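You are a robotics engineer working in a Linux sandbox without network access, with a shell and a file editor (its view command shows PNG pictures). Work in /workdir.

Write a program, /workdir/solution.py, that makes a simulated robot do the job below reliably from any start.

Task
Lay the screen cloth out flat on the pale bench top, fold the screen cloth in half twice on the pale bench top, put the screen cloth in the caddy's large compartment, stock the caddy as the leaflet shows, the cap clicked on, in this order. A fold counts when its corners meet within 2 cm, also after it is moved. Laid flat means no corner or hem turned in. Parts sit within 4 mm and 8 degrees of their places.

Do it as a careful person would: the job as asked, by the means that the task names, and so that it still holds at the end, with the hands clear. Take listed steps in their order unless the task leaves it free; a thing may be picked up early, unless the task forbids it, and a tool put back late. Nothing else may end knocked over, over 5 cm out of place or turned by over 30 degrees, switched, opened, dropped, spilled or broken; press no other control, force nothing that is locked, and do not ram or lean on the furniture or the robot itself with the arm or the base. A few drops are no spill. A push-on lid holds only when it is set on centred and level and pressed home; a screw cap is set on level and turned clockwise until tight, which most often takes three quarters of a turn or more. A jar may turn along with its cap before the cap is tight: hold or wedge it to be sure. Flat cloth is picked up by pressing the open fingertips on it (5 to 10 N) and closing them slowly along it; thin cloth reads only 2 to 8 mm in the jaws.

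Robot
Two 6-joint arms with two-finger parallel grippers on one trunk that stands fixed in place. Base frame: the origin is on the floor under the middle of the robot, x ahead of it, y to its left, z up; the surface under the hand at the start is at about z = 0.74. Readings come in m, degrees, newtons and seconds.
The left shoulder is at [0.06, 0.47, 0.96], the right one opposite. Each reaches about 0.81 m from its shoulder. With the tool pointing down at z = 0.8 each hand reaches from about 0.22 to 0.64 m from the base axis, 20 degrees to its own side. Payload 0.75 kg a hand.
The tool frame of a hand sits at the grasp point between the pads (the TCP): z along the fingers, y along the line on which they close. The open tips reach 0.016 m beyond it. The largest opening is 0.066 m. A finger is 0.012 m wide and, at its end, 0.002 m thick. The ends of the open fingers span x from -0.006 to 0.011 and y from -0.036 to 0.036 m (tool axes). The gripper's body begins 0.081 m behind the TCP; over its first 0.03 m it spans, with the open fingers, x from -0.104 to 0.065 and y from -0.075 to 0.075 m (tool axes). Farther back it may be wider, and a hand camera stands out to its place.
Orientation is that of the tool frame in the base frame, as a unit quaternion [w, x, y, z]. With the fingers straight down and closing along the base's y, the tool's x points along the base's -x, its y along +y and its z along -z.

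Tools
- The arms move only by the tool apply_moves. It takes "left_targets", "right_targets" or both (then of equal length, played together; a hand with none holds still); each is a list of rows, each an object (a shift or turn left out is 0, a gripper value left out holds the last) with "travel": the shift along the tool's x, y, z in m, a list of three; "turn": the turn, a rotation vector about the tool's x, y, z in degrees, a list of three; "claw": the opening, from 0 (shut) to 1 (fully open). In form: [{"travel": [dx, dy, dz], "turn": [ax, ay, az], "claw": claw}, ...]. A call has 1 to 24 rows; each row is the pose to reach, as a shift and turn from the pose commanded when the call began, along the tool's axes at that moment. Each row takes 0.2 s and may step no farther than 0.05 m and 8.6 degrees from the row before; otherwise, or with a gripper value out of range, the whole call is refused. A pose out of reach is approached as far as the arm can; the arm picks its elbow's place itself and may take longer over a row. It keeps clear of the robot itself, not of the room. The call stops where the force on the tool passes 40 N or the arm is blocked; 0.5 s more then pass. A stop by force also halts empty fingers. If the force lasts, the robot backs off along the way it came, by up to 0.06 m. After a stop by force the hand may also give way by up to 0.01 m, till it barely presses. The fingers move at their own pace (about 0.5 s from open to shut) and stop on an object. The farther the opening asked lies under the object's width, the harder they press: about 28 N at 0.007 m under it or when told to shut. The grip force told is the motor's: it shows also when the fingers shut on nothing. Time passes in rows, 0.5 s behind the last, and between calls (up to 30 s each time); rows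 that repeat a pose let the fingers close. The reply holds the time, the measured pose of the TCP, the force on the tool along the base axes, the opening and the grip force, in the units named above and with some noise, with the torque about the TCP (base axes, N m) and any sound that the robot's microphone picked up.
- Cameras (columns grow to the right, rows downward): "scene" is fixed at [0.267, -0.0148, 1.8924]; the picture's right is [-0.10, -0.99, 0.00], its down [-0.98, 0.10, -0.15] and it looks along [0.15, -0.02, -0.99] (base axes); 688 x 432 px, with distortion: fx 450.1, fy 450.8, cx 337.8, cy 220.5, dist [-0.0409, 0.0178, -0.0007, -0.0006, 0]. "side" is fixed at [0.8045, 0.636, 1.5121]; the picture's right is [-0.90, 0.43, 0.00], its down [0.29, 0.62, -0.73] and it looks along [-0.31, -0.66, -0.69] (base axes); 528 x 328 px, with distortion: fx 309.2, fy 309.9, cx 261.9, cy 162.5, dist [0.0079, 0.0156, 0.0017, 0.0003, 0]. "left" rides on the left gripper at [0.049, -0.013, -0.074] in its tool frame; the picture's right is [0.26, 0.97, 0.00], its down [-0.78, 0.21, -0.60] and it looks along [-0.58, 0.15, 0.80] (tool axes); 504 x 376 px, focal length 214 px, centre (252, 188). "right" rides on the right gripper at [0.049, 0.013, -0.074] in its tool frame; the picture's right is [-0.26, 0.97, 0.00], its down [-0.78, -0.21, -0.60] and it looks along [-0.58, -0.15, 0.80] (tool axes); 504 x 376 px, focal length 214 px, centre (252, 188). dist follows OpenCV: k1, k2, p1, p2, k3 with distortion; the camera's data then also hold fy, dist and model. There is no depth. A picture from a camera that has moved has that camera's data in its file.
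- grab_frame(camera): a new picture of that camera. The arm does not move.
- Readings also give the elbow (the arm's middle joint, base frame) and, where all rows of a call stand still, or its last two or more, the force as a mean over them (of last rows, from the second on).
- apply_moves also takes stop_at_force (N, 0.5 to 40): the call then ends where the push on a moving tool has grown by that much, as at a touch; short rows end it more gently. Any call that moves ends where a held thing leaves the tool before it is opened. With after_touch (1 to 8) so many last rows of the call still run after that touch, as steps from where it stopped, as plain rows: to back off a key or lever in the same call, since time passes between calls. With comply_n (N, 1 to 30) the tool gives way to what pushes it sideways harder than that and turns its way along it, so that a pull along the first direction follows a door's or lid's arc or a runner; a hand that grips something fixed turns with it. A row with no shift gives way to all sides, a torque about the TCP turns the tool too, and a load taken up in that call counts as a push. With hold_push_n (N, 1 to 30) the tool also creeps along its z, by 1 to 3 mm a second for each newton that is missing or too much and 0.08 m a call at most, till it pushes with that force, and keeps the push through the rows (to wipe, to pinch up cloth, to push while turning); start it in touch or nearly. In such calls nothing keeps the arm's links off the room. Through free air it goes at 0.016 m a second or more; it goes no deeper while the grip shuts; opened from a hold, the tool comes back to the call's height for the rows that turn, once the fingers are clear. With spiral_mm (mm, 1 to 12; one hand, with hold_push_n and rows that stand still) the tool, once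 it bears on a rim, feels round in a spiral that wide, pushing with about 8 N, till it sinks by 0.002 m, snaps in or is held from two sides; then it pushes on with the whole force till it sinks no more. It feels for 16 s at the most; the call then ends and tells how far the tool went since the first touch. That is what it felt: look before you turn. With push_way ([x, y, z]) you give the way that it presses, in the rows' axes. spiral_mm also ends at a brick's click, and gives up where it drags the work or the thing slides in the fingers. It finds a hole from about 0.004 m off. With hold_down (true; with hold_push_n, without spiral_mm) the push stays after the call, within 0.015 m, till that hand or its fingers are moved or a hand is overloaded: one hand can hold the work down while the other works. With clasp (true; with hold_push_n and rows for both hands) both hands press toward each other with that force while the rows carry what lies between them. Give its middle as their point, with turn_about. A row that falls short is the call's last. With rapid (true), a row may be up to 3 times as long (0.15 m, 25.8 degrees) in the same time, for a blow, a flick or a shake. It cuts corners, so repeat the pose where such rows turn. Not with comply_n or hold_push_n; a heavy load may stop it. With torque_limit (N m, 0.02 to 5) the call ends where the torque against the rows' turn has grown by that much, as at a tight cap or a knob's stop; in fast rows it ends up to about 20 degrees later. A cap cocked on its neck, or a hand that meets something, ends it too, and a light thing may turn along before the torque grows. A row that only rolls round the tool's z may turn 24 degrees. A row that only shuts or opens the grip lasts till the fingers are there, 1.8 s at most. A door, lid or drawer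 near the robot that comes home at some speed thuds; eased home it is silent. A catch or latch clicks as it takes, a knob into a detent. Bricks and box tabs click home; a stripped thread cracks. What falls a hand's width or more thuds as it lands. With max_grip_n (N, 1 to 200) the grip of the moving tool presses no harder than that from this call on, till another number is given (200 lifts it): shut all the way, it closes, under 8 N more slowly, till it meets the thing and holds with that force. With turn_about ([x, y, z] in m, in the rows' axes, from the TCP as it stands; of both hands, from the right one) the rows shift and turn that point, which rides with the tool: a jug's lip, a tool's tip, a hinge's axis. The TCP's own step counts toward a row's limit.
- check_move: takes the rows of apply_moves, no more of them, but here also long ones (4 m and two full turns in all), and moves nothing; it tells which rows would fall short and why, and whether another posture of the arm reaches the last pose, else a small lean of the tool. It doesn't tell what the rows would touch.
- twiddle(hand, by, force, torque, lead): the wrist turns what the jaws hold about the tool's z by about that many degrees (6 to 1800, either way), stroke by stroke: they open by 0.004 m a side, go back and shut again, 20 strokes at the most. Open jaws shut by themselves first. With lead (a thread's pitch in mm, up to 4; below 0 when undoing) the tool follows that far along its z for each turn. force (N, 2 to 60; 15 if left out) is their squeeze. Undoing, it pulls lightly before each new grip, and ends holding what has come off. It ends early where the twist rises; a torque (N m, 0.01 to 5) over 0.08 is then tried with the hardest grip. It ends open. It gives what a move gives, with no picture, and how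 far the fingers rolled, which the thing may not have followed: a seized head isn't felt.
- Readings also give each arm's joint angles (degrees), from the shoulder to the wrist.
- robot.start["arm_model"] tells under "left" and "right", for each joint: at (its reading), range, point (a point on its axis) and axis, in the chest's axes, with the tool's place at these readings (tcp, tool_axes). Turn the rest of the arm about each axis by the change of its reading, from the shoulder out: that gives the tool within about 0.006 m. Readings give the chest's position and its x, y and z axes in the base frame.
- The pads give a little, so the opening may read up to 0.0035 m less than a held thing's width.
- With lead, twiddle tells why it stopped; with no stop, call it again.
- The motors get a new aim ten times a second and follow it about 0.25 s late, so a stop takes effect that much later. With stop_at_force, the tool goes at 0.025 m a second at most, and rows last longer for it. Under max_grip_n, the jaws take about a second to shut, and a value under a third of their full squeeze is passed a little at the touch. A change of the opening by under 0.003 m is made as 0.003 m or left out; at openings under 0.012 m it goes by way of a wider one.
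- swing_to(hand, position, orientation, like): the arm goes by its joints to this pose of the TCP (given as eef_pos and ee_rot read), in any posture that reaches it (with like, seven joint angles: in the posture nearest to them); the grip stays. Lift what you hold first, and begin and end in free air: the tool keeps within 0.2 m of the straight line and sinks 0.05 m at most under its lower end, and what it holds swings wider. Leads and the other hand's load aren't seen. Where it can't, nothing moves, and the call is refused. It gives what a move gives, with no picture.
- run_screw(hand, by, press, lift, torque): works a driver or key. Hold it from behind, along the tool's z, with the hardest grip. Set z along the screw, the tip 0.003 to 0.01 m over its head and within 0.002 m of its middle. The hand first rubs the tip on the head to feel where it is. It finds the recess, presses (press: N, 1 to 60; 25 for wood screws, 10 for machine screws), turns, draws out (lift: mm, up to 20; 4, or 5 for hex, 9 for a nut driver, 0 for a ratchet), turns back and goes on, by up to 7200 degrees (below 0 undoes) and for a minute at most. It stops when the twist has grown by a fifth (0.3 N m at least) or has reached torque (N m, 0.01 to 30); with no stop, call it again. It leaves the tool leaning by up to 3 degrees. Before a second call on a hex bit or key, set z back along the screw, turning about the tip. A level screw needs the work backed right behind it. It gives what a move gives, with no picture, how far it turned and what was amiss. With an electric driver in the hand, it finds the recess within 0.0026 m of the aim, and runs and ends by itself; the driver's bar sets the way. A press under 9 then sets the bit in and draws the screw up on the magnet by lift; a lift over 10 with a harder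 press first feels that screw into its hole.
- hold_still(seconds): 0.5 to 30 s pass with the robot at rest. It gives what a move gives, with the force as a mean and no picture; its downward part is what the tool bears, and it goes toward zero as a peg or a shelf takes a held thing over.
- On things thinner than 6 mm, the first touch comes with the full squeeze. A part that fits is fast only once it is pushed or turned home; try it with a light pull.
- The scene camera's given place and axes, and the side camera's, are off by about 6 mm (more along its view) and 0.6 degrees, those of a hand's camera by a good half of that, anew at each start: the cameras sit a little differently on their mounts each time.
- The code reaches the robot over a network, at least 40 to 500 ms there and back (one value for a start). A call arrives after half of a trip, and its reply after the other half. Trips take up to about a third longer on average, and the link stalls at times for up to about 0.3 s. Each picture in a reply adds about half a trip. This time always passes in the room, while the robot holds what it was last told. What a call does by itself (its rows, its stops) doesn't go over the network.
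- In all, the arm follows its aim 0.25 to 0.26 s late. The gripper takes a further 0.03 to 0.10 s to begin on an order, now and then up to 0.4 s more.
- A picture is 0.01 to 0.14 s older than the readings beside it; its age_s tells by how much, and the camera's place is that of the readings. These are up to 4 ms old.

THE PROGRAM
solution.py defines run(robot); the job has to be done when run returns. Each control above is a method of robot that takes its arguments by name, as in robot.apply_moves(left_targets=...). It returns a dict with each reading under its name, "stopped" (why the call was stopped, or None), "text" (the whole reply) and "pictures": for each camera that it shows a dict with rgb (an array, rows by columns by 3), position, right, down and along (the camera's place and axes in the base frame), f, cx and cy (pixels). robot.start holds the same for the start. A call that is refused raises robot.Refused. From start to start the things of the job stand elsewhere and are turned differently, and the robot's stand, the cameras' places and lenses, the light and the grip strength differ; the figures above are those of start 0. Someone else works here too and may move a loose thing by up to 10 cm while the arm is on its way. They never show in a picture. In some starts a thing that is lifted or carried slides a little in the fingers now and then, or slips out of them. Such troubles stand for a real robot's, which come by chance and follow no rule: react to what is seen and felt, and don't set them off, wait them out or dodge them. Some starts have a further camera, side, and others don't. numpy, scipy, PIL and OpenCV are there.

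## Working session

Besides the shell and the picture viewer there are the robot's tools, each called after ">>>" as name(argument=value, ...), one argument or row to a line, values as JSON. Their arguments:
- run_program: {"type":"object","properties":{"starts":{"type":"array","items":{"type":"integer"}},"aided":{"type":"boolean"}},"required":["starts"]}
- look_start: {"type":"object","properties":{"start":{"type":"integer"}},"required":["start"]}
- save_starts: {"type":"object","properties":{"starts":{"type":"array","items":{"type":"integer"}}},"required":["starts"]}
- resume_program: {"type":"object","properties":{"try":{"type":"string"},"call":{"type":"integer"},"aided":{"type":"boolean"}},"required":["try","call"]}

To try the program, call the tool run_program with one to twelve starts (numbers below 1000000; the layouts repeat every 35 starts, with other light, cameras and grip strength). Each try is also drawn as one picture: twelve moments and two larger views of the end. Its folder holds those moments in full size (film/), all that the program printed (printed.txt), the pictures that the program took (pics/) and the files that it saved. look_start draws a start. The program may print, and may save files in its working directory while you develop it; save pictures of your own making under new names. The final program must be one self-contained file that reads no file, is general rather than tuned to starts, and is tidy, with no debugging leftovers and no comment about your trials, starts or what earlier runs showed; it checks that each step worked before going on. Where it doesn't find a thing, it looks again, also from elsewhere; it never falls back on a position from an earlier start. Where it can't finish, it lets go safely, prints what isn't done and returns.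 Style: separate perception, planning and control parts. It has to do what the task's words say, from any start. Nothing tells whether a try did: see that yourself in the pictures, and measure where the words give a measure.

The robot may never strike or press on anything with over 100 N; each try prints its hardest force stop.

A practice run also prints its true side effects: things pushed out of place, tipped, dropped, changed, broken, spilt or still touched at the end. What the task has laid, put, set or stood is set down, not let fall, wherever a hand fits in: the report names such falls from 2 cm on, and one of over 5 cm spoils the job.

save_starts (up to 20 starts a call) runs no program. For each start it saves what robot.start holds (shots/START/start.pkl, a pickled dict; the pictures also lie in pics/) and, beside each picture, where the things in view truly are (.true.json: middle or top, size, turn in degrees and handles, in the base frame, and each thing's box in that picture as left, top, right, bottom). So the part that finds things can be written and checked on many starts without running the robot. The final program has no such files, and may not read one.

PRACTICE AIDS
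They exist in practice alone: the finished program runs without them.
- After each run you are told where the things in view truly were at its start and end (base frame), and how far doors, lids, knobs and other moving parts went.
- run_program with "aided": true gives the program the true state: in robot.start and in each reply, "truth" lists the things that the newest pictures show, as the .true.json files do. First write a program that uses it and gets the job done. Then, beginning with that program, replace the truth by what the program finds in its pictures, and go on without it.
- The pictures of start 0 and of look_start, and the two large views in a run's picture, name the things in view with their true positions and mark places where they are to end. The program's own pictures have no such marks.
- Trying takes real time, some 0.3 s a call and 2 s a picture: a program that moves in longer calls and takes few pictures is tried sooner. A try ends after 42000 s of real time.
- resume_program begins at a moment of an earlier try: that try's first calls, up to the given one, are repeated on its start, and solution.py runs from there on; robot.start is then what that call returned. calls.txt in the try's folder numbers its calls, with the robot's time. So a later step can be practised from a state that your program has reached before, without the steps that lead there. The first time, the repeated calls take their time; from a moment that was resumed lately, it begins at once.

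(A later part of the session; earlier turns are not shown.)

View /workdir/view/a.png

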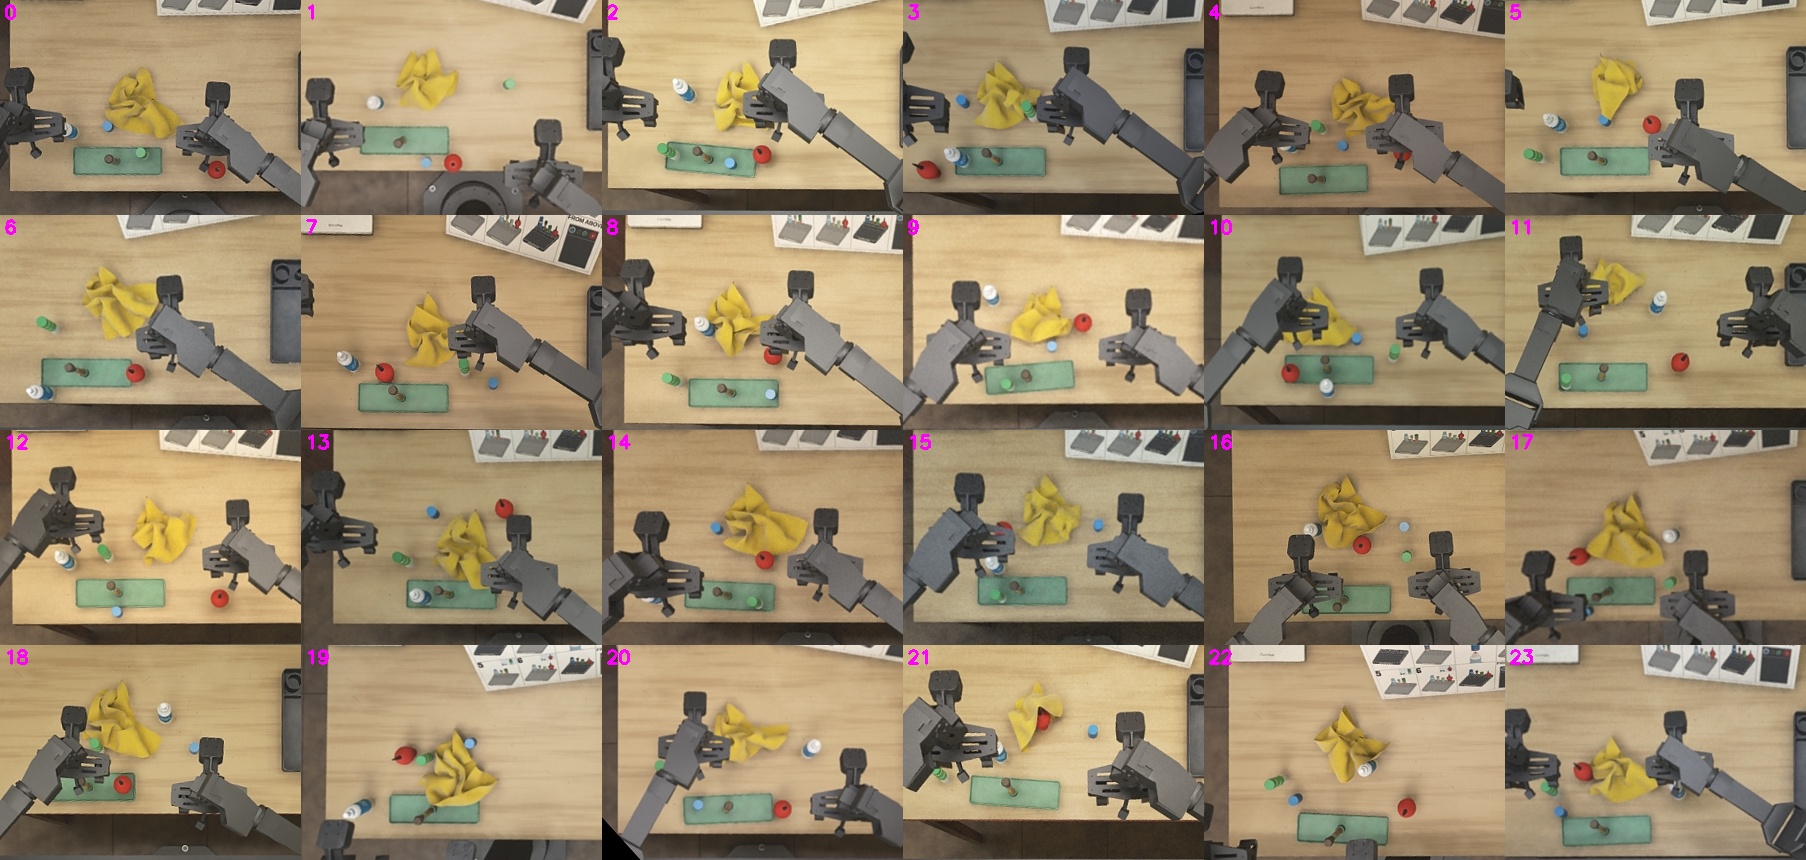

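```bash
cd /workdir/dev; ls ../runs/006_start0; cat ../runs/006_start0/calls.txt | sed -n '40,80p' | cut -c1-150; python3 show.py 006_start0 's01*,s02*,s03*,s06*,s07*' 4 460; which gcc g++ clang; python3 -c "import mujoco" ; python3 -c "import numba"; nproc
```

```text
calls.txt
film
film.png
pics
printed.txt
s00_hover_right.png
s01_down_right.png
s01_down_side.png
s02_shut_right.png
s03_lift_right.png
s03_lift_side.png
s04_lift_side.png
s05_lift_right.png
s05_lift_scene.png
s05_lift_side.png
s06_look_left.png
s06_look_side.png
s07_end_scene.png
s07_end_side.png
solution.py
40 86.4 s apply_moves
41 90.9 s apply_moves
42 91.3 s grab_frame
43 95.3 s apply_moves
44 100.2 s apply_moves
45 102.9 s apply_moves
46 103.3 s grab_frame
47 106.3 s apply_moves
48 106.8 s grab_frame
49 107.4 s grab_frame
50 115.1 s apply_moves
51 115.5 s grab_frame
52 118.1 s apply_moves
53 118.4 s grab_frame
54 119.1 s grab_frame
55 122.1 s apply_moves
56 122.4 s grab_frame
57 126.2 s apply_moves
58 126.6 s grab_frame
59 127.3 s grab_frame
60 128.0 s grab_frame
61 131.2 s hold_still
62 134.5 s apply_moves
63 135.0 s grab_frame
64 135.7 s grab_frame
65 139.2 s apply_moves
66 142.3 s apply_moves
67 146.2 s apply_moves
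68 150.1 s apply_moves
69 152.1 s apply_moves
70 155.1 s apply_moves
71 158.4 s apply_moves
72 158.8 s grab_frame
73 159.6 s grab_frame
2which: no gcc in (/usr/local/sbin:/usr/local/bin:/usr/sbin:/usr/bin:/sbin:/bin)
which: no g++ in (/usr/local/sbin:/usr/local/bin:/usr/sbin:/usr/bin:/sbin:/bin)
which: no clang in (/usr/local/sbin:/usr/local/bin:/usr/sbin:/usr/bin:/sbin:/bin)
Traceback (most recent call last):
  File "<string>", line 1, in <module>
    import numba
ModuleNotFoundError: No module named 'numba'
```

View /workdir/view/a.png

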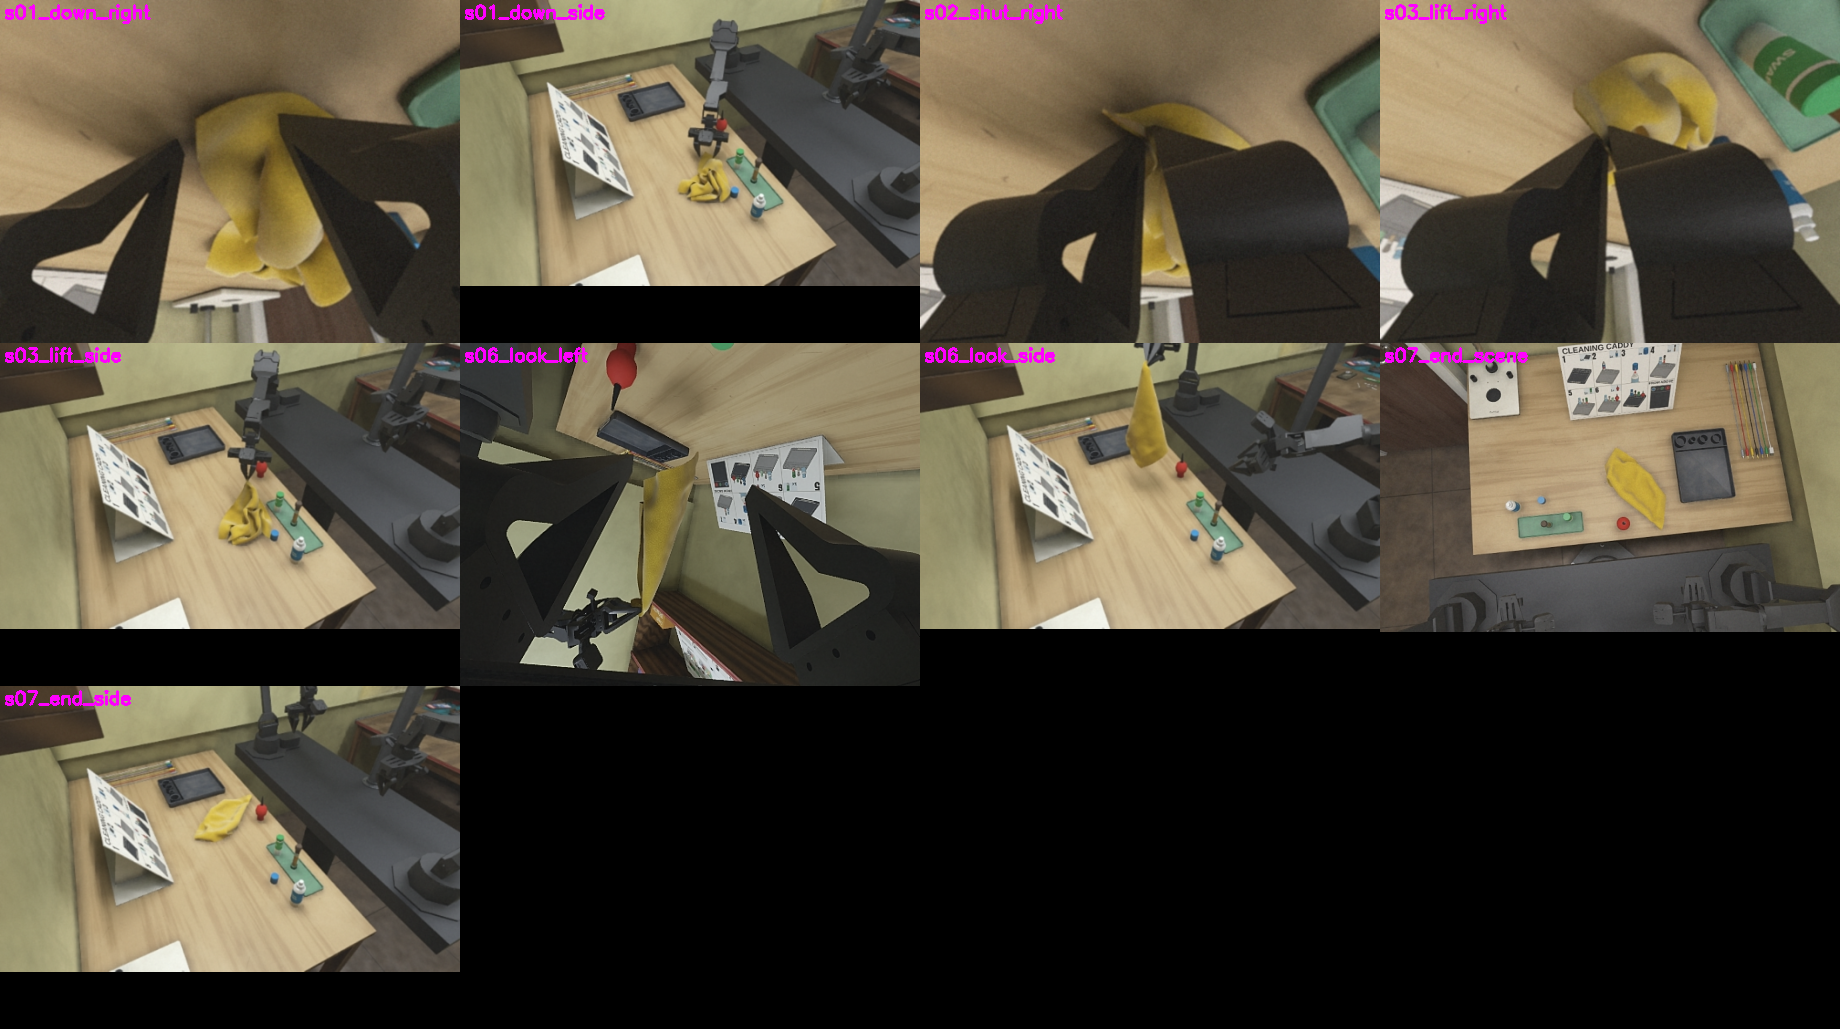

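```bash
cd /workdir; cat > src/22_cloth_view.py <<'E'


# ======================================================================================
# Perception: the cloth's outline
# ======================================================================================

CLOTH_Z = BENCH_Z + 0.002


def yellowness(view):
    """1 on the cloth and 0 on the bench top; one half on the border between them."""
    if "yellow" not in view.cache:
        red, green, blue = np.moveaxis(blur(view.rgb, 0.6) + 4, 2, 0)
        tint, (wood_red, wood_green, _) = tints(view), wood_colour(view.rgb)
        warm = (tint[..., 0] > -0.16) & (tint[..., 0] < 0.22) & (tint[..., 2] > -1.3)
        blue_share = blue / (red + green) * (1 + np.exp(wood_red)) * np.exp(wood_green)
        sure = shrink(warm & (blue_share < 0.6), 2)
        level = np.median(blue_share[sure]) if sure.sum() > 30 else 0.4
        view.cache["yellow"] = np.clip((1 - blue_share) / (1 - level), 0, 1.2) * warm
    return view.cache["yellow"]


def polygon_area(points):
    x, y = points.T
    return 0.5 * float(x @ np.roll(y, -1) - y @ np.roll(x, -1))


def resampled(ring, step):
    """Evenly spaced points along a closed line."""
    ring = np.vstack([ring, ring[:1]])
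    way = np.r_[0, np.cumsum(length(np.diff(ring, axis=0)))]
    marks = np.linspace(0, way[-1], max(int(way[-1] / step), 8), endpoint=False)
    return np.stack([np.interp(marks, way, ring[:, k]) for k in range(2)], -1)


class Outline:
    """The cloth's outline on the bench, anticlockwise."""
    STEP = 0.002

    def __init__(self, points):
        self.points = resampled(points if polygon_area(points) > 0 else points[::-1], self.STEP)
        self.area = polygon_area(self.points)
        moments = cv2.moments(self.points.astype(np.float32) * 1000)
        self.middle = np.array([moments["m10"], moments["m01"]]) / moments["m00"] / 1000

    def along(self, index, way):
        """The point so far along the outline from the point with that index."""
        return self.points[(index + int(round(way / self.STEP))) % len(self.points)]

    def nearest(self, point):
        return int(length(self.points - point[:2]).argmin())

    def depth(self, points):
        """How far inside the outline each point lies; negative outside."""
        ring = (self.points * 1000).astype(np.float32)
        return np.array([cv2.pointPolygonTest(ring, (float(x), float(y)), True)
                         for x, y in np.atleast_2d(points)[:, :2] * 1000]) / 1000

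    def angles(self, span):
        """The inner angle at each point, between the points span before and behind it."""
        index = np.arange(len(self.points))
        back, ahead = self.along(index, -span) - self.points, self.along(index, span) - self.points
        return np.degrees(np.arctan2(ahead[:, 0] * back[:, 1] - ahead[:, 1] * back[:, 0], (back * ahead).sum(1))) % 360

    def tips(self, span=0.03, widest=135):
        """The indices of the outline's sharp points, sharpest first."""
        angles, reach = self.angles(span), int(span / self.STEP)
        around_each = np.min([np.roll(angles, shift) for shift in range(-reach, reach + 1)], axis=0)
        return sorted(np.flatnonzero((angles <= around_each) & (angles < widest)), key=lambda i: angles[i])

    def outward(self, index, span=0.03):
        """The direction in which the outline points at a tip, or faces on an edge."""
        chord = unit(self.points[index] - self.along(index, -span)) + unit(self.along(index, span) - self.points[index])
        return unit([chord[1], -chord[0]])


def see_cloth(view, z=CLOTH_Z):
    """The outline of the largest yellow patch, or None."""
    grid = Grid(np.array([0.1, -0.75]), np.array([0.9, 0.65]), 0.001)
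    patches = blobs(grow(shrink(remap(yellowness(view), grid.pixels(view, z)) > 0.5, 2), 2), smallest=1500)
    if not patches:
        return None
    ring = max(cv2.findContours(patches[0].astype(np.uint8), cv2.RETR_EXTERNAL, cv2.CHAIN_APPROX_NONE)[0], key=len)
    return Outline(grid.place(ring[:, 0, ::-1].astype(float)))
E
cd dev; cat >> dbg.py <<'E'
class Counted:
    def __init__(s,robot,base=0): s._r=robot; s.n=base; s.start=robot.start; s.Refused=robot.Refused
    def __getattr__(s,k):
        f=getattr(s._r,k)
        def g(**kw):
            s.n+=1
            return f(**kw)
        return g
def begin(robot,path=None):
    if path is None: return Rig(Counted(robot))
    rig=Rig(Counted(robot)); load_state(rig,'/workdir/runs/'+path); rig.robot.n=pickle.load(open('/workdir/runs/'+path,'rb')).get('n',43); return rig
def checkpoint(rig,name,**extra):
    rig.take(rig.robot.hold_still(seconds=0.5))
    pickle.dump({**state(rig),'n':rig.robot.n,**extra},open(name+'.pkl','wb')); print('CHECKPOINT',name,'call',rig.robot.n,'t',rig.reply['t'])
def top_view(view,marks=(),lo=(0.2,-0.6),hi=(0.75,0.5),cell=0.0015,outline=None):
    g=Grid(np.array(lo),np.array(hi),cell); im=np.clip(cv2.remap(view.rgb.astype(np.float32),g.pixels(view),None,cv2.INTER_CUBIC),0,255).astype(np.uint8)
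    if outline is not None: cv2.polylines(im,[(g.index(outline.points)[:,::-1]*16).astype(np.int32)],True,(0,0,255),1,cv2.LINE_AA,4)
    for k,m in enumerate(marks):
        p=tuple(int(v) for v in g.index(np.array(m))[::-1]); cv2.circle(im,p,3,(255,0,0),1); cv2.putText(im,str(k),(p[0]+4,p[1]-4),0,.4,(255,0,0),1)
    return im
def top(rig,tag,view=None,extra=(),**kw):
    view=view or rig.look('scene'); c=thing(rig,'screen cloth') or {}
    Image.fromarray(top_view(view,list(c.get('own_corners',[]))+list(extra),**kw)).save('s%02d_%s_top.png'%(NP[0],tag)); NP[0]+=1
    return view
E
python3 build.py; python3 - <<'E'
from lib import *
from util import load,truth,sheet
exec(open('dbg.py').read())
ims=[];lab=[]
for s in [0,1,3,5,8,9,12,13,14,15,16,17,19,20,21,22,24,25,27,28,29,31,33,34]:
    v=View(load(s)['pictures']['scene']); o=see_cloth(v,0.75); c=truth(s)['screen cloth']
    m=o.middle
    im=top_view(v,c['own_corners'],m-0.15,m+0.15,0.0012,o)
    ims.append(im);lab.append(s)
    T=o.tips()
    print(s,'%.3f'%o.area,[(int(o.angles(0.03)[i]),int(1000*length(np.array(c['own_corners'])[:,:2]-o.points[i]).min())) for i in T])
sheet(ims,8,'a',lab)
E
```

```text
0 0.023 [(77, 19), (85, 18), (86, 15), (123, 23), (124, 15)]
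1 0.017 [(74, 17), (84, 3), (90, 25), (101, 62), (122, 75), (133, 44)]
3 0.018 [(28, 8), (76, 22), (78, 48), (85, 15), (103, 84), (109, 60)]
5 0.014 [(27, 21), (92, 13), (111, 13), (115, 70)]
8 0.016 [(29, 30), (84, 21), (100, 27), (100, 48), (106, 65), (106, 61), (108, 26), (127, 55)]
9 0.016 [(76, 6), (95, 35), (117, 29), (119, 19)]
12 0.018 [(53, 35), (57, 5), (65, 17), (113, 78), (128, 46), (134, 59)]
13 0.019 [(59, 71), (67, 59), (69, 44), (73, 17), (104, 12), (126, 39)]
14 0.026 [(58, 19), (75, 10), (90, 33), (110, 3), (118, 51), (128, 73)]
15 0.020 [(78, 11), (91, 17), (96, 40), (124, 32), (125, 91), (127, 27)]
16 0.021 [(72, 15), (88, 18), (108, 75), (124, 9), (132, 31)]
17 0.024 [(74, 19), (97, 4), (99, 19), (105, 13)]
19 0.023 [(59, 8), (59, 8), (74, 20), (89, 21), (114, 27), (122, 65), (130, 25)]
20 0.016 [(76, 15), (87, 10), (98, 38), (101, 30), (117, 15), (125, 65)]
21 0.003 [(39, 11), (42, 32), (59, 45), (74, 57), (75, 70)]
22 0.017 [(59, 17), (77, 34), (81, 71), (82, 63), (90, 34), (116, 21)]
24 0.022 [(76, 6), (87, 12), (98, 11), (104, 55), (122, 57), (132, 39)]
25 0.015 [(57, 9), (97, 51), (97, 70), (101, 32), (106, 24), (126, 72)]
27 0.019 [(80, 17), (83, 84), (98, 58), (120, 26), (129, 55)]
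28 0.019 [(62, 5), (77, 43), (118, 75), (122, 37)]
29 0.012 [(27, 15), (66, 6), (98, 88), (117, 38)]
31 0.020 [(74, 23), (78, 19), (88, 13), (99, 60), (121, 35)]
33 0.021 [(79, 22), (83, 32), (98, 53), (122, 71), (124, 13), (125, 45)]
34 0.020 [(66, 17), (68, 40), (96, 25), (120, 55), (125, 45), (134, 90)]
```

View /workdir/view/a.png

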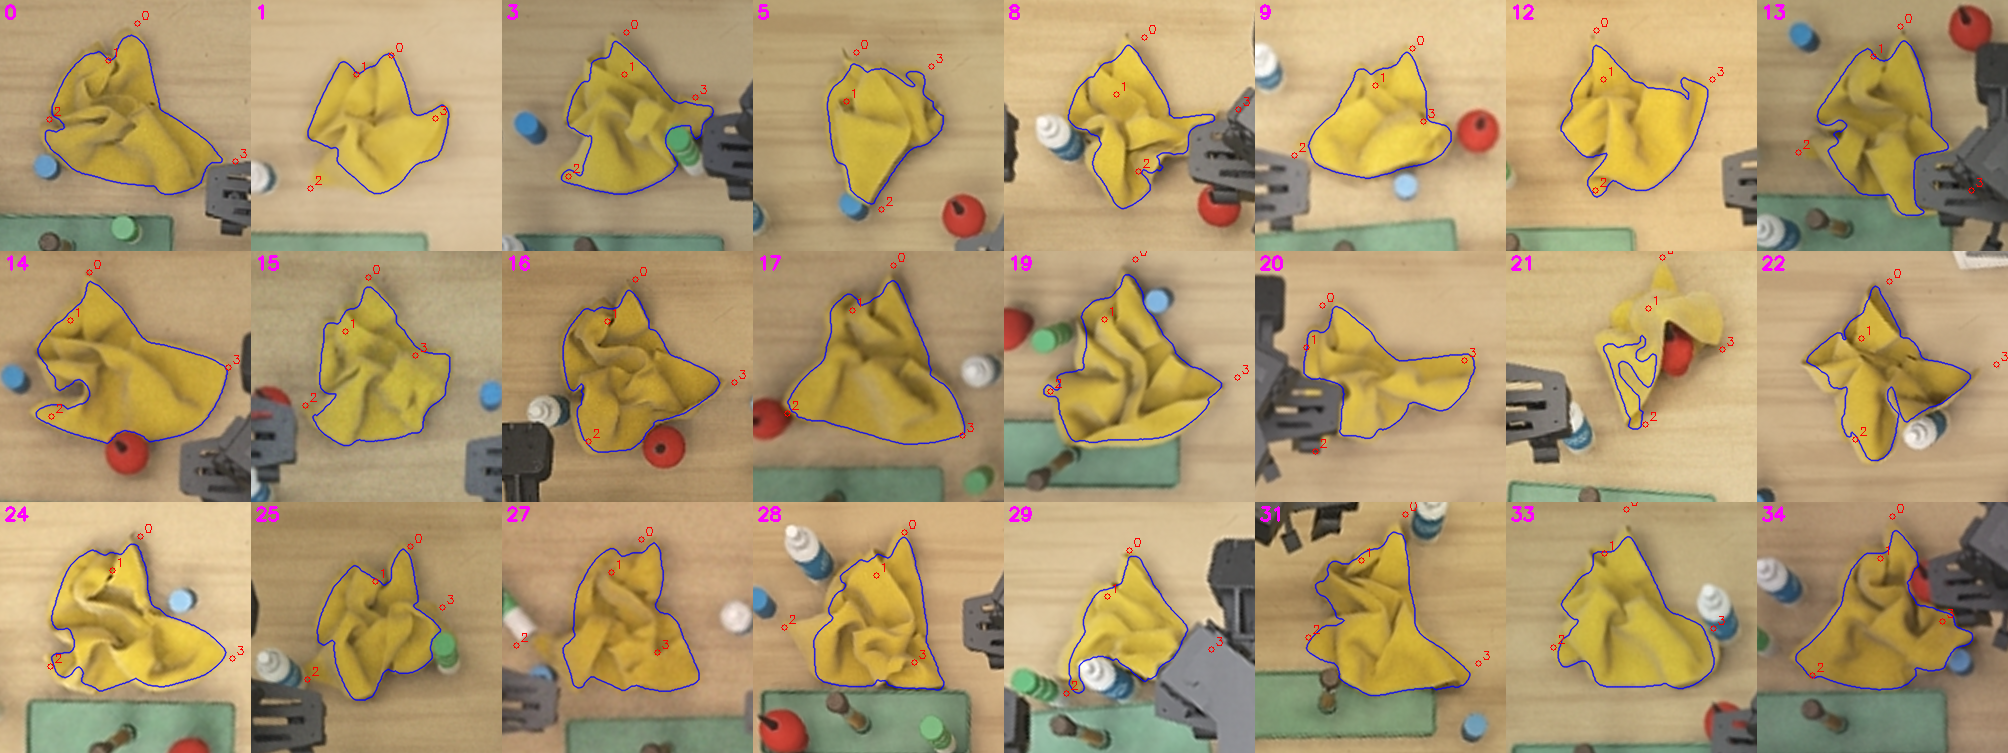

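```bash
cd /workdir/dev; python3 - <<'E'
from lib import *
from util import load,truth,sheet
exec(open('dbg.py').read())
ims=[];lab=[]
for s in [1,21,28,27,25,9]:
    v=View(load(s)['pictures']['scene']); c=truth(s)['screen cloth']; m=np.array(c['centre'][:2])
    g=Grid(m-0.17,m+0.17,0.0012); px=g.pixels(v); t=remap(tints(v),px)
    ims+= [top_view(v,[],m-0.17,m+0.17,0.0012), np.clip(128+t[...,0]*600,0,255).astype(np.uint8), np.clip(60+t[...,1]*200,0,255).astype(np.uint8)]
    print(s,wood_colour(v.rgb),'corner2',[g.read(t[...,k],np.array(c['own_corners'][2][:2])*.75+.25*m) for k in range(3)],'mid',[g.read(t[...,k],m) for k in range(3)])
sheet(ims,6,'a')
E
```

```text
1 [0.0742 0.3166 4.9805] corner2 [array(0.07, dtype=float32), array(0.3053, dtype=float32), array(0.2109, dtype=float32)] mid [array(0.0797, dtype=float32), array(0.5496, dtype=float32), array(0.2135, dtype=float32)]
21 [0.1399 0.3279 5.1864] corner2 [array(0.0768, dtype=float32), array(0.0683, dtype=float32), array(-0.326, dtype=float32)] mid [array(-0.0091, dtype=float32), array(0.1128, dtype=float32), array(0.0208, dtype=float32)]
28 [0.1955 0.3221 5.0635] corner2 [array(-0.021, dtype=float32), array(0.2333, dtype=float32), array(0.1357, dtype=float32)] mid [array(-0.0024, dtype=float32), array(0.495, dtype=float32), array(0.1084, dtype=float32)]
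27 [0.2074 0.2915 5.0007] corner2 [array(0.0196, dtype=float32), array(0.4772, dtype=float32), array(-0.0367, dtype=float32)] mid [array(0.0334, dtype=float32), array(0.5615, dtype=float32), array(-0.0364, dtype=float32)]
25 [0.1574 0.3427 4.9401] corner2 [array(0.0031, dtype=float32), array(0.2375, dtype=float32), array(-0.0544, dtype=float32)] mid [array(0.0245, dtype=float32), array(0.658, dtype=float32), array(0.0953, dtype=float32)]
9 [0.0612 0.3048 5.2239] corner2 [array(0.063, dtype=float32), array(0.5753, dtype=float32), array(0.1392, dtype=float32)] mid [array(0.0796, dtype=float32), array(0.3985, dtype=float32), array(0.0579, dtype=float32)]
```

View /workdir/view/a.png

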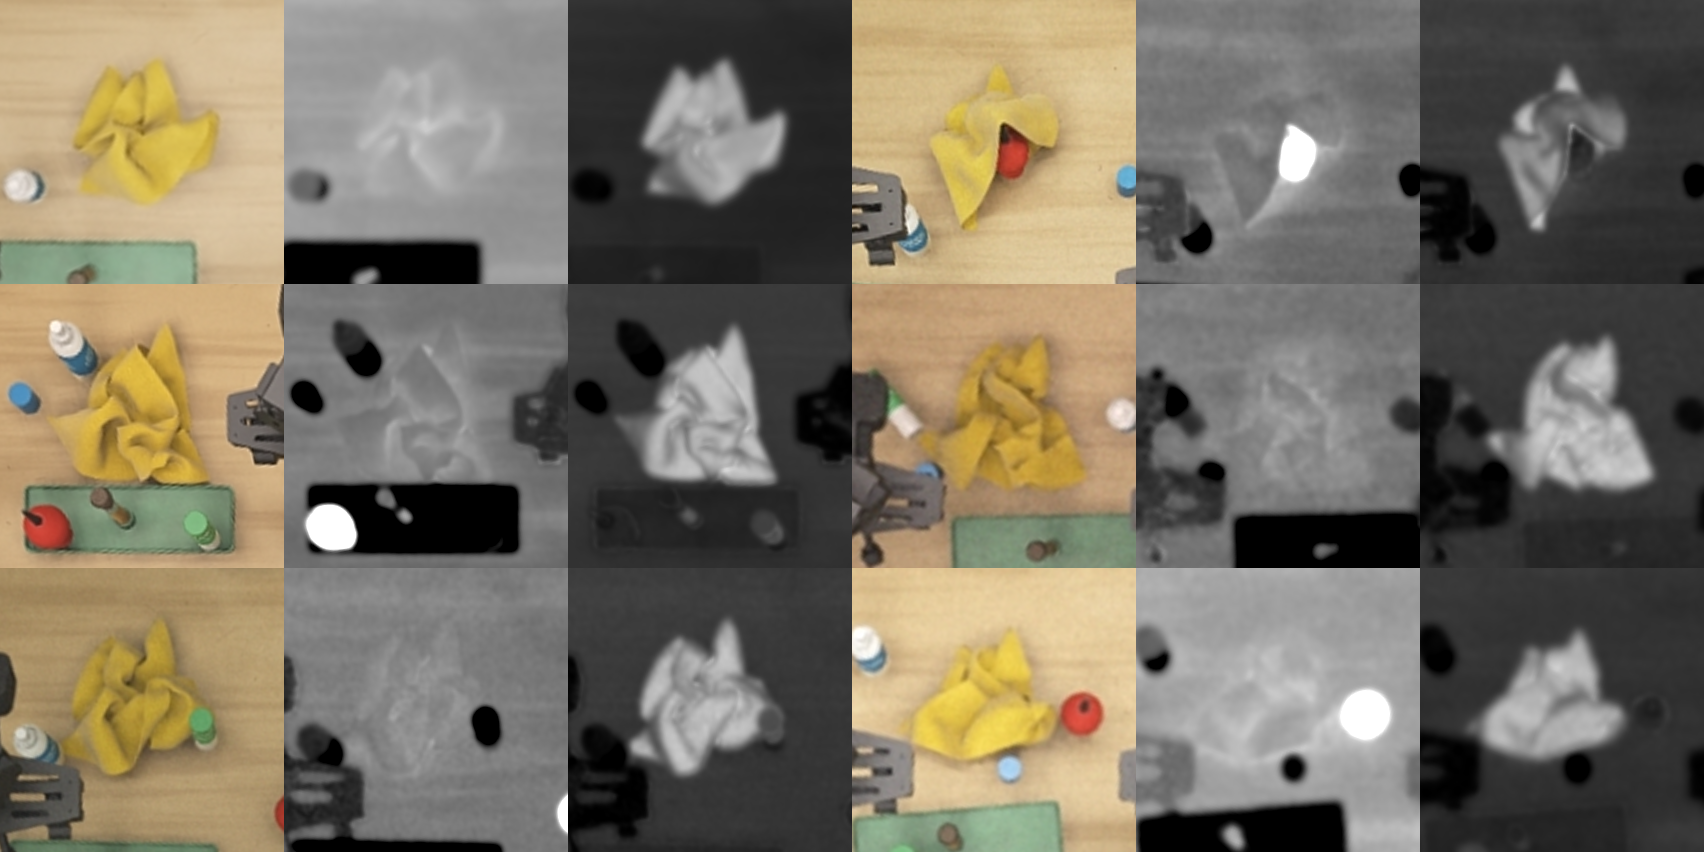

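```bash
cd /workdir; python3 - <<'E'
s=open('src/22_cloth_view.py').read()
a=s.index('def yellowness'); b=s.index('def polygon_area')
s=s[:a]+'''def yellowness(view):
    """How much less blue than the bench top each warm pixel is: 0 on the wood, up to 0.6 on the cloth."""
    if "yellow" not in view.cache:
        tint = tints(view)
        warm = (tint[..., 0] > -0.16) & (tint[..., 0] < 0.24) & (tint[..., 2] > -1.3)
        view.cache["yellow"] = (1 - np.exp(-tint[..., 1])) * warm
    return view.cache["yellow"]


def cloth_mask(view, grid, z=CLOTH_Z):
    """The cloth on a map. Its sheen makes some folds pale, so the border is set by the yellow next to it."""
    yellow = remap(yellowness(view), grid.pixels(view, z))
    pixel = (view.pose.place[2] - z) / view.focal[0] / grid.cell
    rough = yellow > 0.13
    mask = shrink(rough, 2.2 * pixel) | (rough & (yellow > 0.5 * cv2.dilate(yellow, disc(2.5 * pixel))))
    return grow(shrink(mask, 0.002 / grid.cell), 0.002 / grid.cell), yellow


'''+s[b:]
s=s.replace('''    patches = blobs(grow(shrink(remap(yellowness(view), grid.pixels(view, z)) > 0.5, 2), 2), smallest=1500)
''','''    mask, yellow = cloth_mask(view, grid, z)
    patches = [patch for patch in blobs(mask, smallest=1500) if np.percentile(yellow[patch], 90) > 0.25]
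''')
open('src/22_cloth_view.py','w').write(s)
E
cd dev; cat > x.py <<'E'
def radial(side,xy): return heading(np.asarray(xy)[:2]-SHOULDER[side][:2])
def P(xy,z,axes): return Pose.with_tip(at_height(xy,z),axes)
def both(rig,goals,speed=0.15,openings=None,**kw):
    n=max(rows_needed(rig.arms[s].goal,g,speed) for s,g in goals.items())
    return rig.play({s:straight(rig.arms[s].goal,g,count=n) for s,g in goals.items()},openings,**kw)
def pinch(rig,spots,opening=0.04,press=0.004,rows=8,pics=None):
    """spots: side -> (xy, axes)"""
    rig.travel({s:P(xy,0.92,ax) for s,(xy,ax) in spots.items()},openings={s:opening for s in spots})
    both(rig,{s:P(xy,0.77,ax) for s,(xy,ax) in spots.items()})
    both(rig,{s:P(xy,0.74-press,ax) for s,(xy,ax) in spots.items()},speed=0.05)
    for s in spots: say(rig,'down',s)
    if pics: snap(rig,pics+'down',list(spots))
    rig.play({s:[P(xy,0.74-press+0.0002*(k%2),ax) for k in range(rows+3)] for s,(xy,ax) in spots.items()},{s:np.linspace(opening,0,rows+1)[1:] for s in spots})
    for s in spots: say(rig,'shut',s)
    both(rig,{s:P(xy,0.775,ax) for s,(xy,ax) in spots.items()},speed=0.08)
    for s in spots: say(rig,'up',s)
    if pics: snap(rig,pics+'up',list(spots))
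def home(rig,sides=SIDES):
    both(rig,{s:Pose(at_height(rig.arms[s].goal.place,max(0.93,rig.arms[s].goal.place[2])),rig.arms[s].goal.axes) for s in sides},speed=0.2)
    rig.travel({s:stowed(s) for s in sides},speed=0.3)
def carry(rig,side,name,to,h=0.05,lean=0):
    t=thing(rig,name); xy=np.array(t['centre'][:2]); z0=t['foot_top_z'][0]
    a,b=hand_axes(radial(side,xy),lean),hand_axes(radial(side,to),lean)
    rig.travel({side:Pose(at_height(xy,0.93),a)},openings={side:0.066})
    rig.move(side,Pose(at_height(xy,z0+h),a)); rig.grip({side:0},rows=1,max_grip_n=12); say(rig,'grip',side)
    rig.move(side,Pose(at_height(xy,0.93),a)); say(rig,'lifted',side); print(thing(rig,name))
    rig.travel({side:Pose(at_height(to,0.93),b)}); rig.move(side,Pose(at_height(to,0.74+h+0.0),b),speed=0.1); say(rig,'set',side)
    rig.grip({side:0.066},rows=1,max_grip_n=200); rig.move(side,Pose(at_height(to,0.93),b)); print(thing(rig,name))
E
cat > e3.py <<'E'
def run(robot):
    rig=begin(robot,'005_start0/state.pkl')
    rig.take(rig.robot.hold_still(seconds=0.5))
    carry(rig,'right','air bulb',[0.34,-0.62],0.05)
    home(rig,['right']); v=top(rig,'start'); o=see_cloth(v,0.75)
    checkpoint(rig,'clear')
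    i=o.nearest(np.array([0.43,-0.01])); xy=o.points[i]-0.015*o.outward(i); s='right'
    pinch(rig,{s:(xy,hand_axes(radial(s,xy),15))},pics='a')
    m=o.middle
    rig.move(s,P((xy+m)/2,0.92,hand_axes(radial(s,m),35)),P([0.46,0.07],1.15,hand_axes(radial(s,[0.46,0.07]),65)),speed=0.2); say(rig,'hang',s); snap(rig,'hang',['side'])
    rig.move(s,P([0.46,-0.08],0.90,hand_axes(45,30)),P([0.46,-0.29],0.755,hand_axes(30,0)),speed=0.2); say(rig,'laid',s)
    rig.grip({s:0.04},rows=1); home(rig,[s]); say(rig,'home',s); top(rig,'kite'); snap(rig,'kite',['side'])
    checkpoint(rig,'kite')
E
python3 build.py dbg.py x.py e3.py
```

```text
(no output)
```

>>> resume_program(
  try="005_start0",
  call=43,
  aided=true,
)

```text
start 0: the program ran to its end; ended at 168 s after 30 calls; force stops 0; side effects: none; picture: runs/007_start0/film.png
truly, at the start (base frame, m): screen cloth middle [0.488, 0.124, 0.759], its own corners [[0.597, 0.109, 0.745], [0.553, 0.144, 0.741], [0.482, 0.215, 0.745], [0.432, -0.009, 0.767]], 31% lying open; pale bench top top [0.645, -0.14, 0.74], turned 90.0 degrees; caddy's large compartment top [0.464, -0.435, 0.744], turned -90.0 degrees; screen cleaner middle [0.41, 0.305, 0.799], turned 159.0 degrees; dusting brush middle [0.33, 0.185, 0.8], turned -90.0 degrees; swab tube middle [0.348, 0.106, 0.789], turned -46.0 degrees; air bulb middle [0.304, -0.095, 0.801], turned -39.0 degrees; pump cap middle [0.425, 0.205, 0.755], turned 130.0 degrees; supplies tray middle [0.33, 0.18, 0.749], turned -90.0 degrees
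truly, at the end (base frame, m): screen cloth middle [0.47, -0.115, 0.75], its own corners [[0.431, -0.117, 0.741], [0.495, 0.043, 0.741], [0.49, -0.064, 0.746], [0.453, -0.313, 0.742]], 51% lying open; pale bench top top [0.645, -0.14, 0.74], turned 90.0 degrees; caddy's large compartment top [0.464, -0.435, 0.744], turned -90.0 degrees; screen cleaner middle [0.41, 0.305, 0.799], turned 159.0 degrees; dusting brush middle [0.33, 0.185, 0.8], turned -90.0 degrees; swab tube middle [0.348, 0.106, 0.789], turned -46.0 degrees; air bulb middle [0.344, -0.62, 0.801], turned -124.0 degrees; pump cap middle [0.425, 0.205, 0.755], turned 130.0 degrees; supplies tray middle [0.33, 0.18, 0.749], turned -90.0 degrees
grip t 104.9 real 10 tip [ 0.3018 -0.0987  0.7739] err [-0.2706 -0.7537 -0.6008] w 0.0422 F [-0.07  0.01  3.02]  [[0.597, 0.109, 0.745], [0.553, 0.144, 0.741], [0.482, 0.215, 0.745], [0.432, -0.009, 0.767]] 0.31
lifted t 107.4 real 13 tip [ 0.302  -0.0988  0.9141] err [-0.1307 -0.8817 -0.3714] w 0.0413 F [-0.4  1.8 -4.1]  [[0.597, 0.109, 0.745], [0.553, 0.144, 0.741], [0.482, 0.215, 0.745], [0.432, -0.009, 0.767]] 0.31
{'name': 'air bulb', 'centre': [0.305, -0.093, 0.941], 'size': [0.05, 0.05, 0.122], 'yaw': -39.0, 'tilt': 1, 'foot_top_z': [0.879, 1.002]}
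set t 116.2 real 22 tip [ 0.336  -0.6188  0.7743] err [-0.9537 -0.4161 -0.2024] w 0.0413 F [0.4 0.  2.6]  [[0.597, 0.109, 0.745], [0.553, 0.144, 0.741], [0.482, 0.215, 0.745], [0.432, -0.009, 0.767]] 0.31
{'name': 'air bulb', 'centre': [0.344, -0.62, 0.801], 'size': [0.05, 0.05, 0.122], 'yaw': -124.0, 'tilt': 0, 'foot_top_z': [0.74, 0.862]}
CHECKPOINT clear call 57 t 130.9
down t 140.6 real 45 tip [0.4334 0.0101 0.7422] err [0.1878 1.1037 6.2051] w 0.04 F [-4.3 -7.5  8.6]  [[0.597, 0.109, 0.745], [0.553, 0.144, 0.741], [0.482, 0.215, 0.746], [0.425, -0.015, 0.741]] 0.31
shut t 144.5 real 62 tip [0.434  0.0136 0.7424] err [0.7392 4.6184 6.3567] w 0.0022 F [0.2 1.3 7.1]  [[0.597, 0.109, 0.745], [0.553, 0.144, 0.741], [0.477, 0.214, 0.741], [0.428, -0.009, 0.744]] 0.3
up t 146.1 real 70 tip [0.4369 0.0097 0.7778] err [3.6117 0.756  2.771 ] w 0.0022 F [ 4.1  5.3 -4.3]  [[0.597, 0.109, 0.744], [0.553, 0.144, 0.741], [0.47, 0.217, 0.741], [0.431, -0.012, 0.78]] 0.3
hang t 151.1 real 89 tip [0.4599 0.0686 1.1513] err [-0.0874 -1.439   1.3746] w 0.0022 F [ 0.1  0.6 -3.9]  [[0.398, 0.077, 0.928], [0.499, 0.105, 0.796], [0.465, 0.051, 0.889], [0.459, 0.055, 1.139]] 0.16
laid t 157.6 real 114 tip [ 0.463  -0.2878  0.7584] err [3.0372 2.1624 3.3569] w 0.0019 F [-0.1  0.   2.3]  [[0.431, -0.117, 0.741], [0.495, 0.043, 0.741], [0.491, -0.066, 0.746], [0.451, -0.306, 0.766]] 0.5
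home t 165.1 real 122 tip [ 0.0684 -0.2354  1.0242] err [ 0.1446 -1.7252 -0.2794] w 0.04 F [0.8 4.4 1.8]  [[0.431, -0.117, 0.741], [0.495, 0.043, 0.741], [0.49, -0.064, 0.746], [0.453, -0.313, 0.742]] 0.51
CHECKPOINT kite call 73 t 167.9
```

```bash
cd /workdir/dev; python3 show.py last 's0[1-9]*' 3 600
```

```text
(no output)
```

View /workdir/view/a.png

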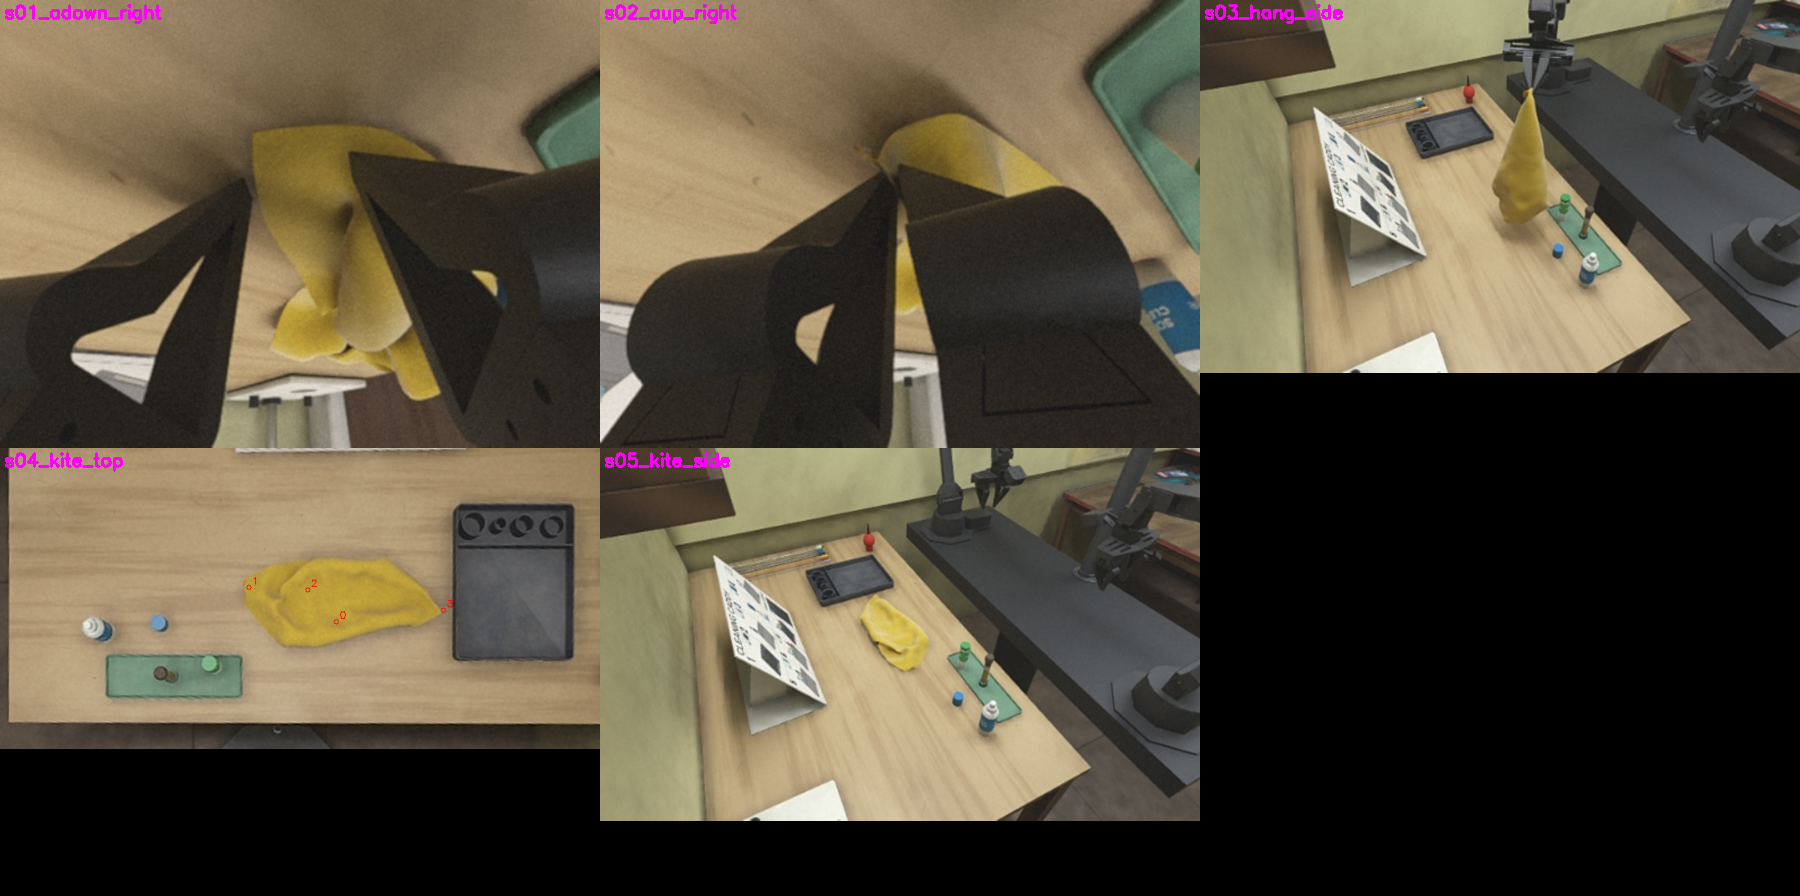

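```bash
cd /workdir/dev; cat > e4.py <<'E'
def run(robot):
    rig=begin(robot,'007_start0/kite.pkl')
    o=see_cloth(rig.look('scene'))
    i=o.nearest(np.array([0.445,0.012])); L=o.points[i]-0.012*o.outward(i)
    j=o.nearest(np.array([0.453,-0.313])); R=o.points[j]-0.025*o.outward(j)
    print(L,R); d=length(L-R)
    pinch(rig,{'left':(L,hand_axes(-80,15)),'right':(R,hand_axes(85,10))},opening=0.035,pics='b')
    def pair(x,y,z,d,lean): return {'left':P([x,y+d/2],z,hand_axes(-70,lean)),'right':P([x,y-d/2],z,hand_axes(70,lean))}
    both(rig,pair(0.42,-0.11,1.02,d,40),speed=0.2); [say(rig,'hang',s) for s in SIDES]; snap(rig,'hang',['side'])
    for k in (1,2,3):
        both(rig,pair(0.42,-0.11,1.02,d+0.015*k,40),speed=0.2); [say(rig,'stretch',s) for s in SIDES]
        gap=length(rig.arms['left'].pose.tip-rig.arms['right'].pose.tip); print('gap',gap,d+0.015*k)
        if gap<d+0.015*k-0.005: break
    snap(rig,'taut',['side','scene']); d=gap-0.005
    checkpoint(rig,'taut',d=d)
    both(rig,pair(0.32,-0.11,1.0,d,35),speed=0.2)
    both(rig,pair(0.42,-0.11,0.85,d,25),speed=0.2)
    both(rig,pair(0.56,-0.09,0.76,d,25),speed=0.2); [say(rig,'laid',s) for s in SIDES]
    rig.grip({s:0.04 for s in SIDES},rows=1); home(rig); say(rig,'home','left'); top(rig,'tri'); snap(rig,'tri',['side'])
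    checkpoint(rig,'tri')
E
python3 build.py dbg.py x.py e4.py
```

```text
(no output)
```

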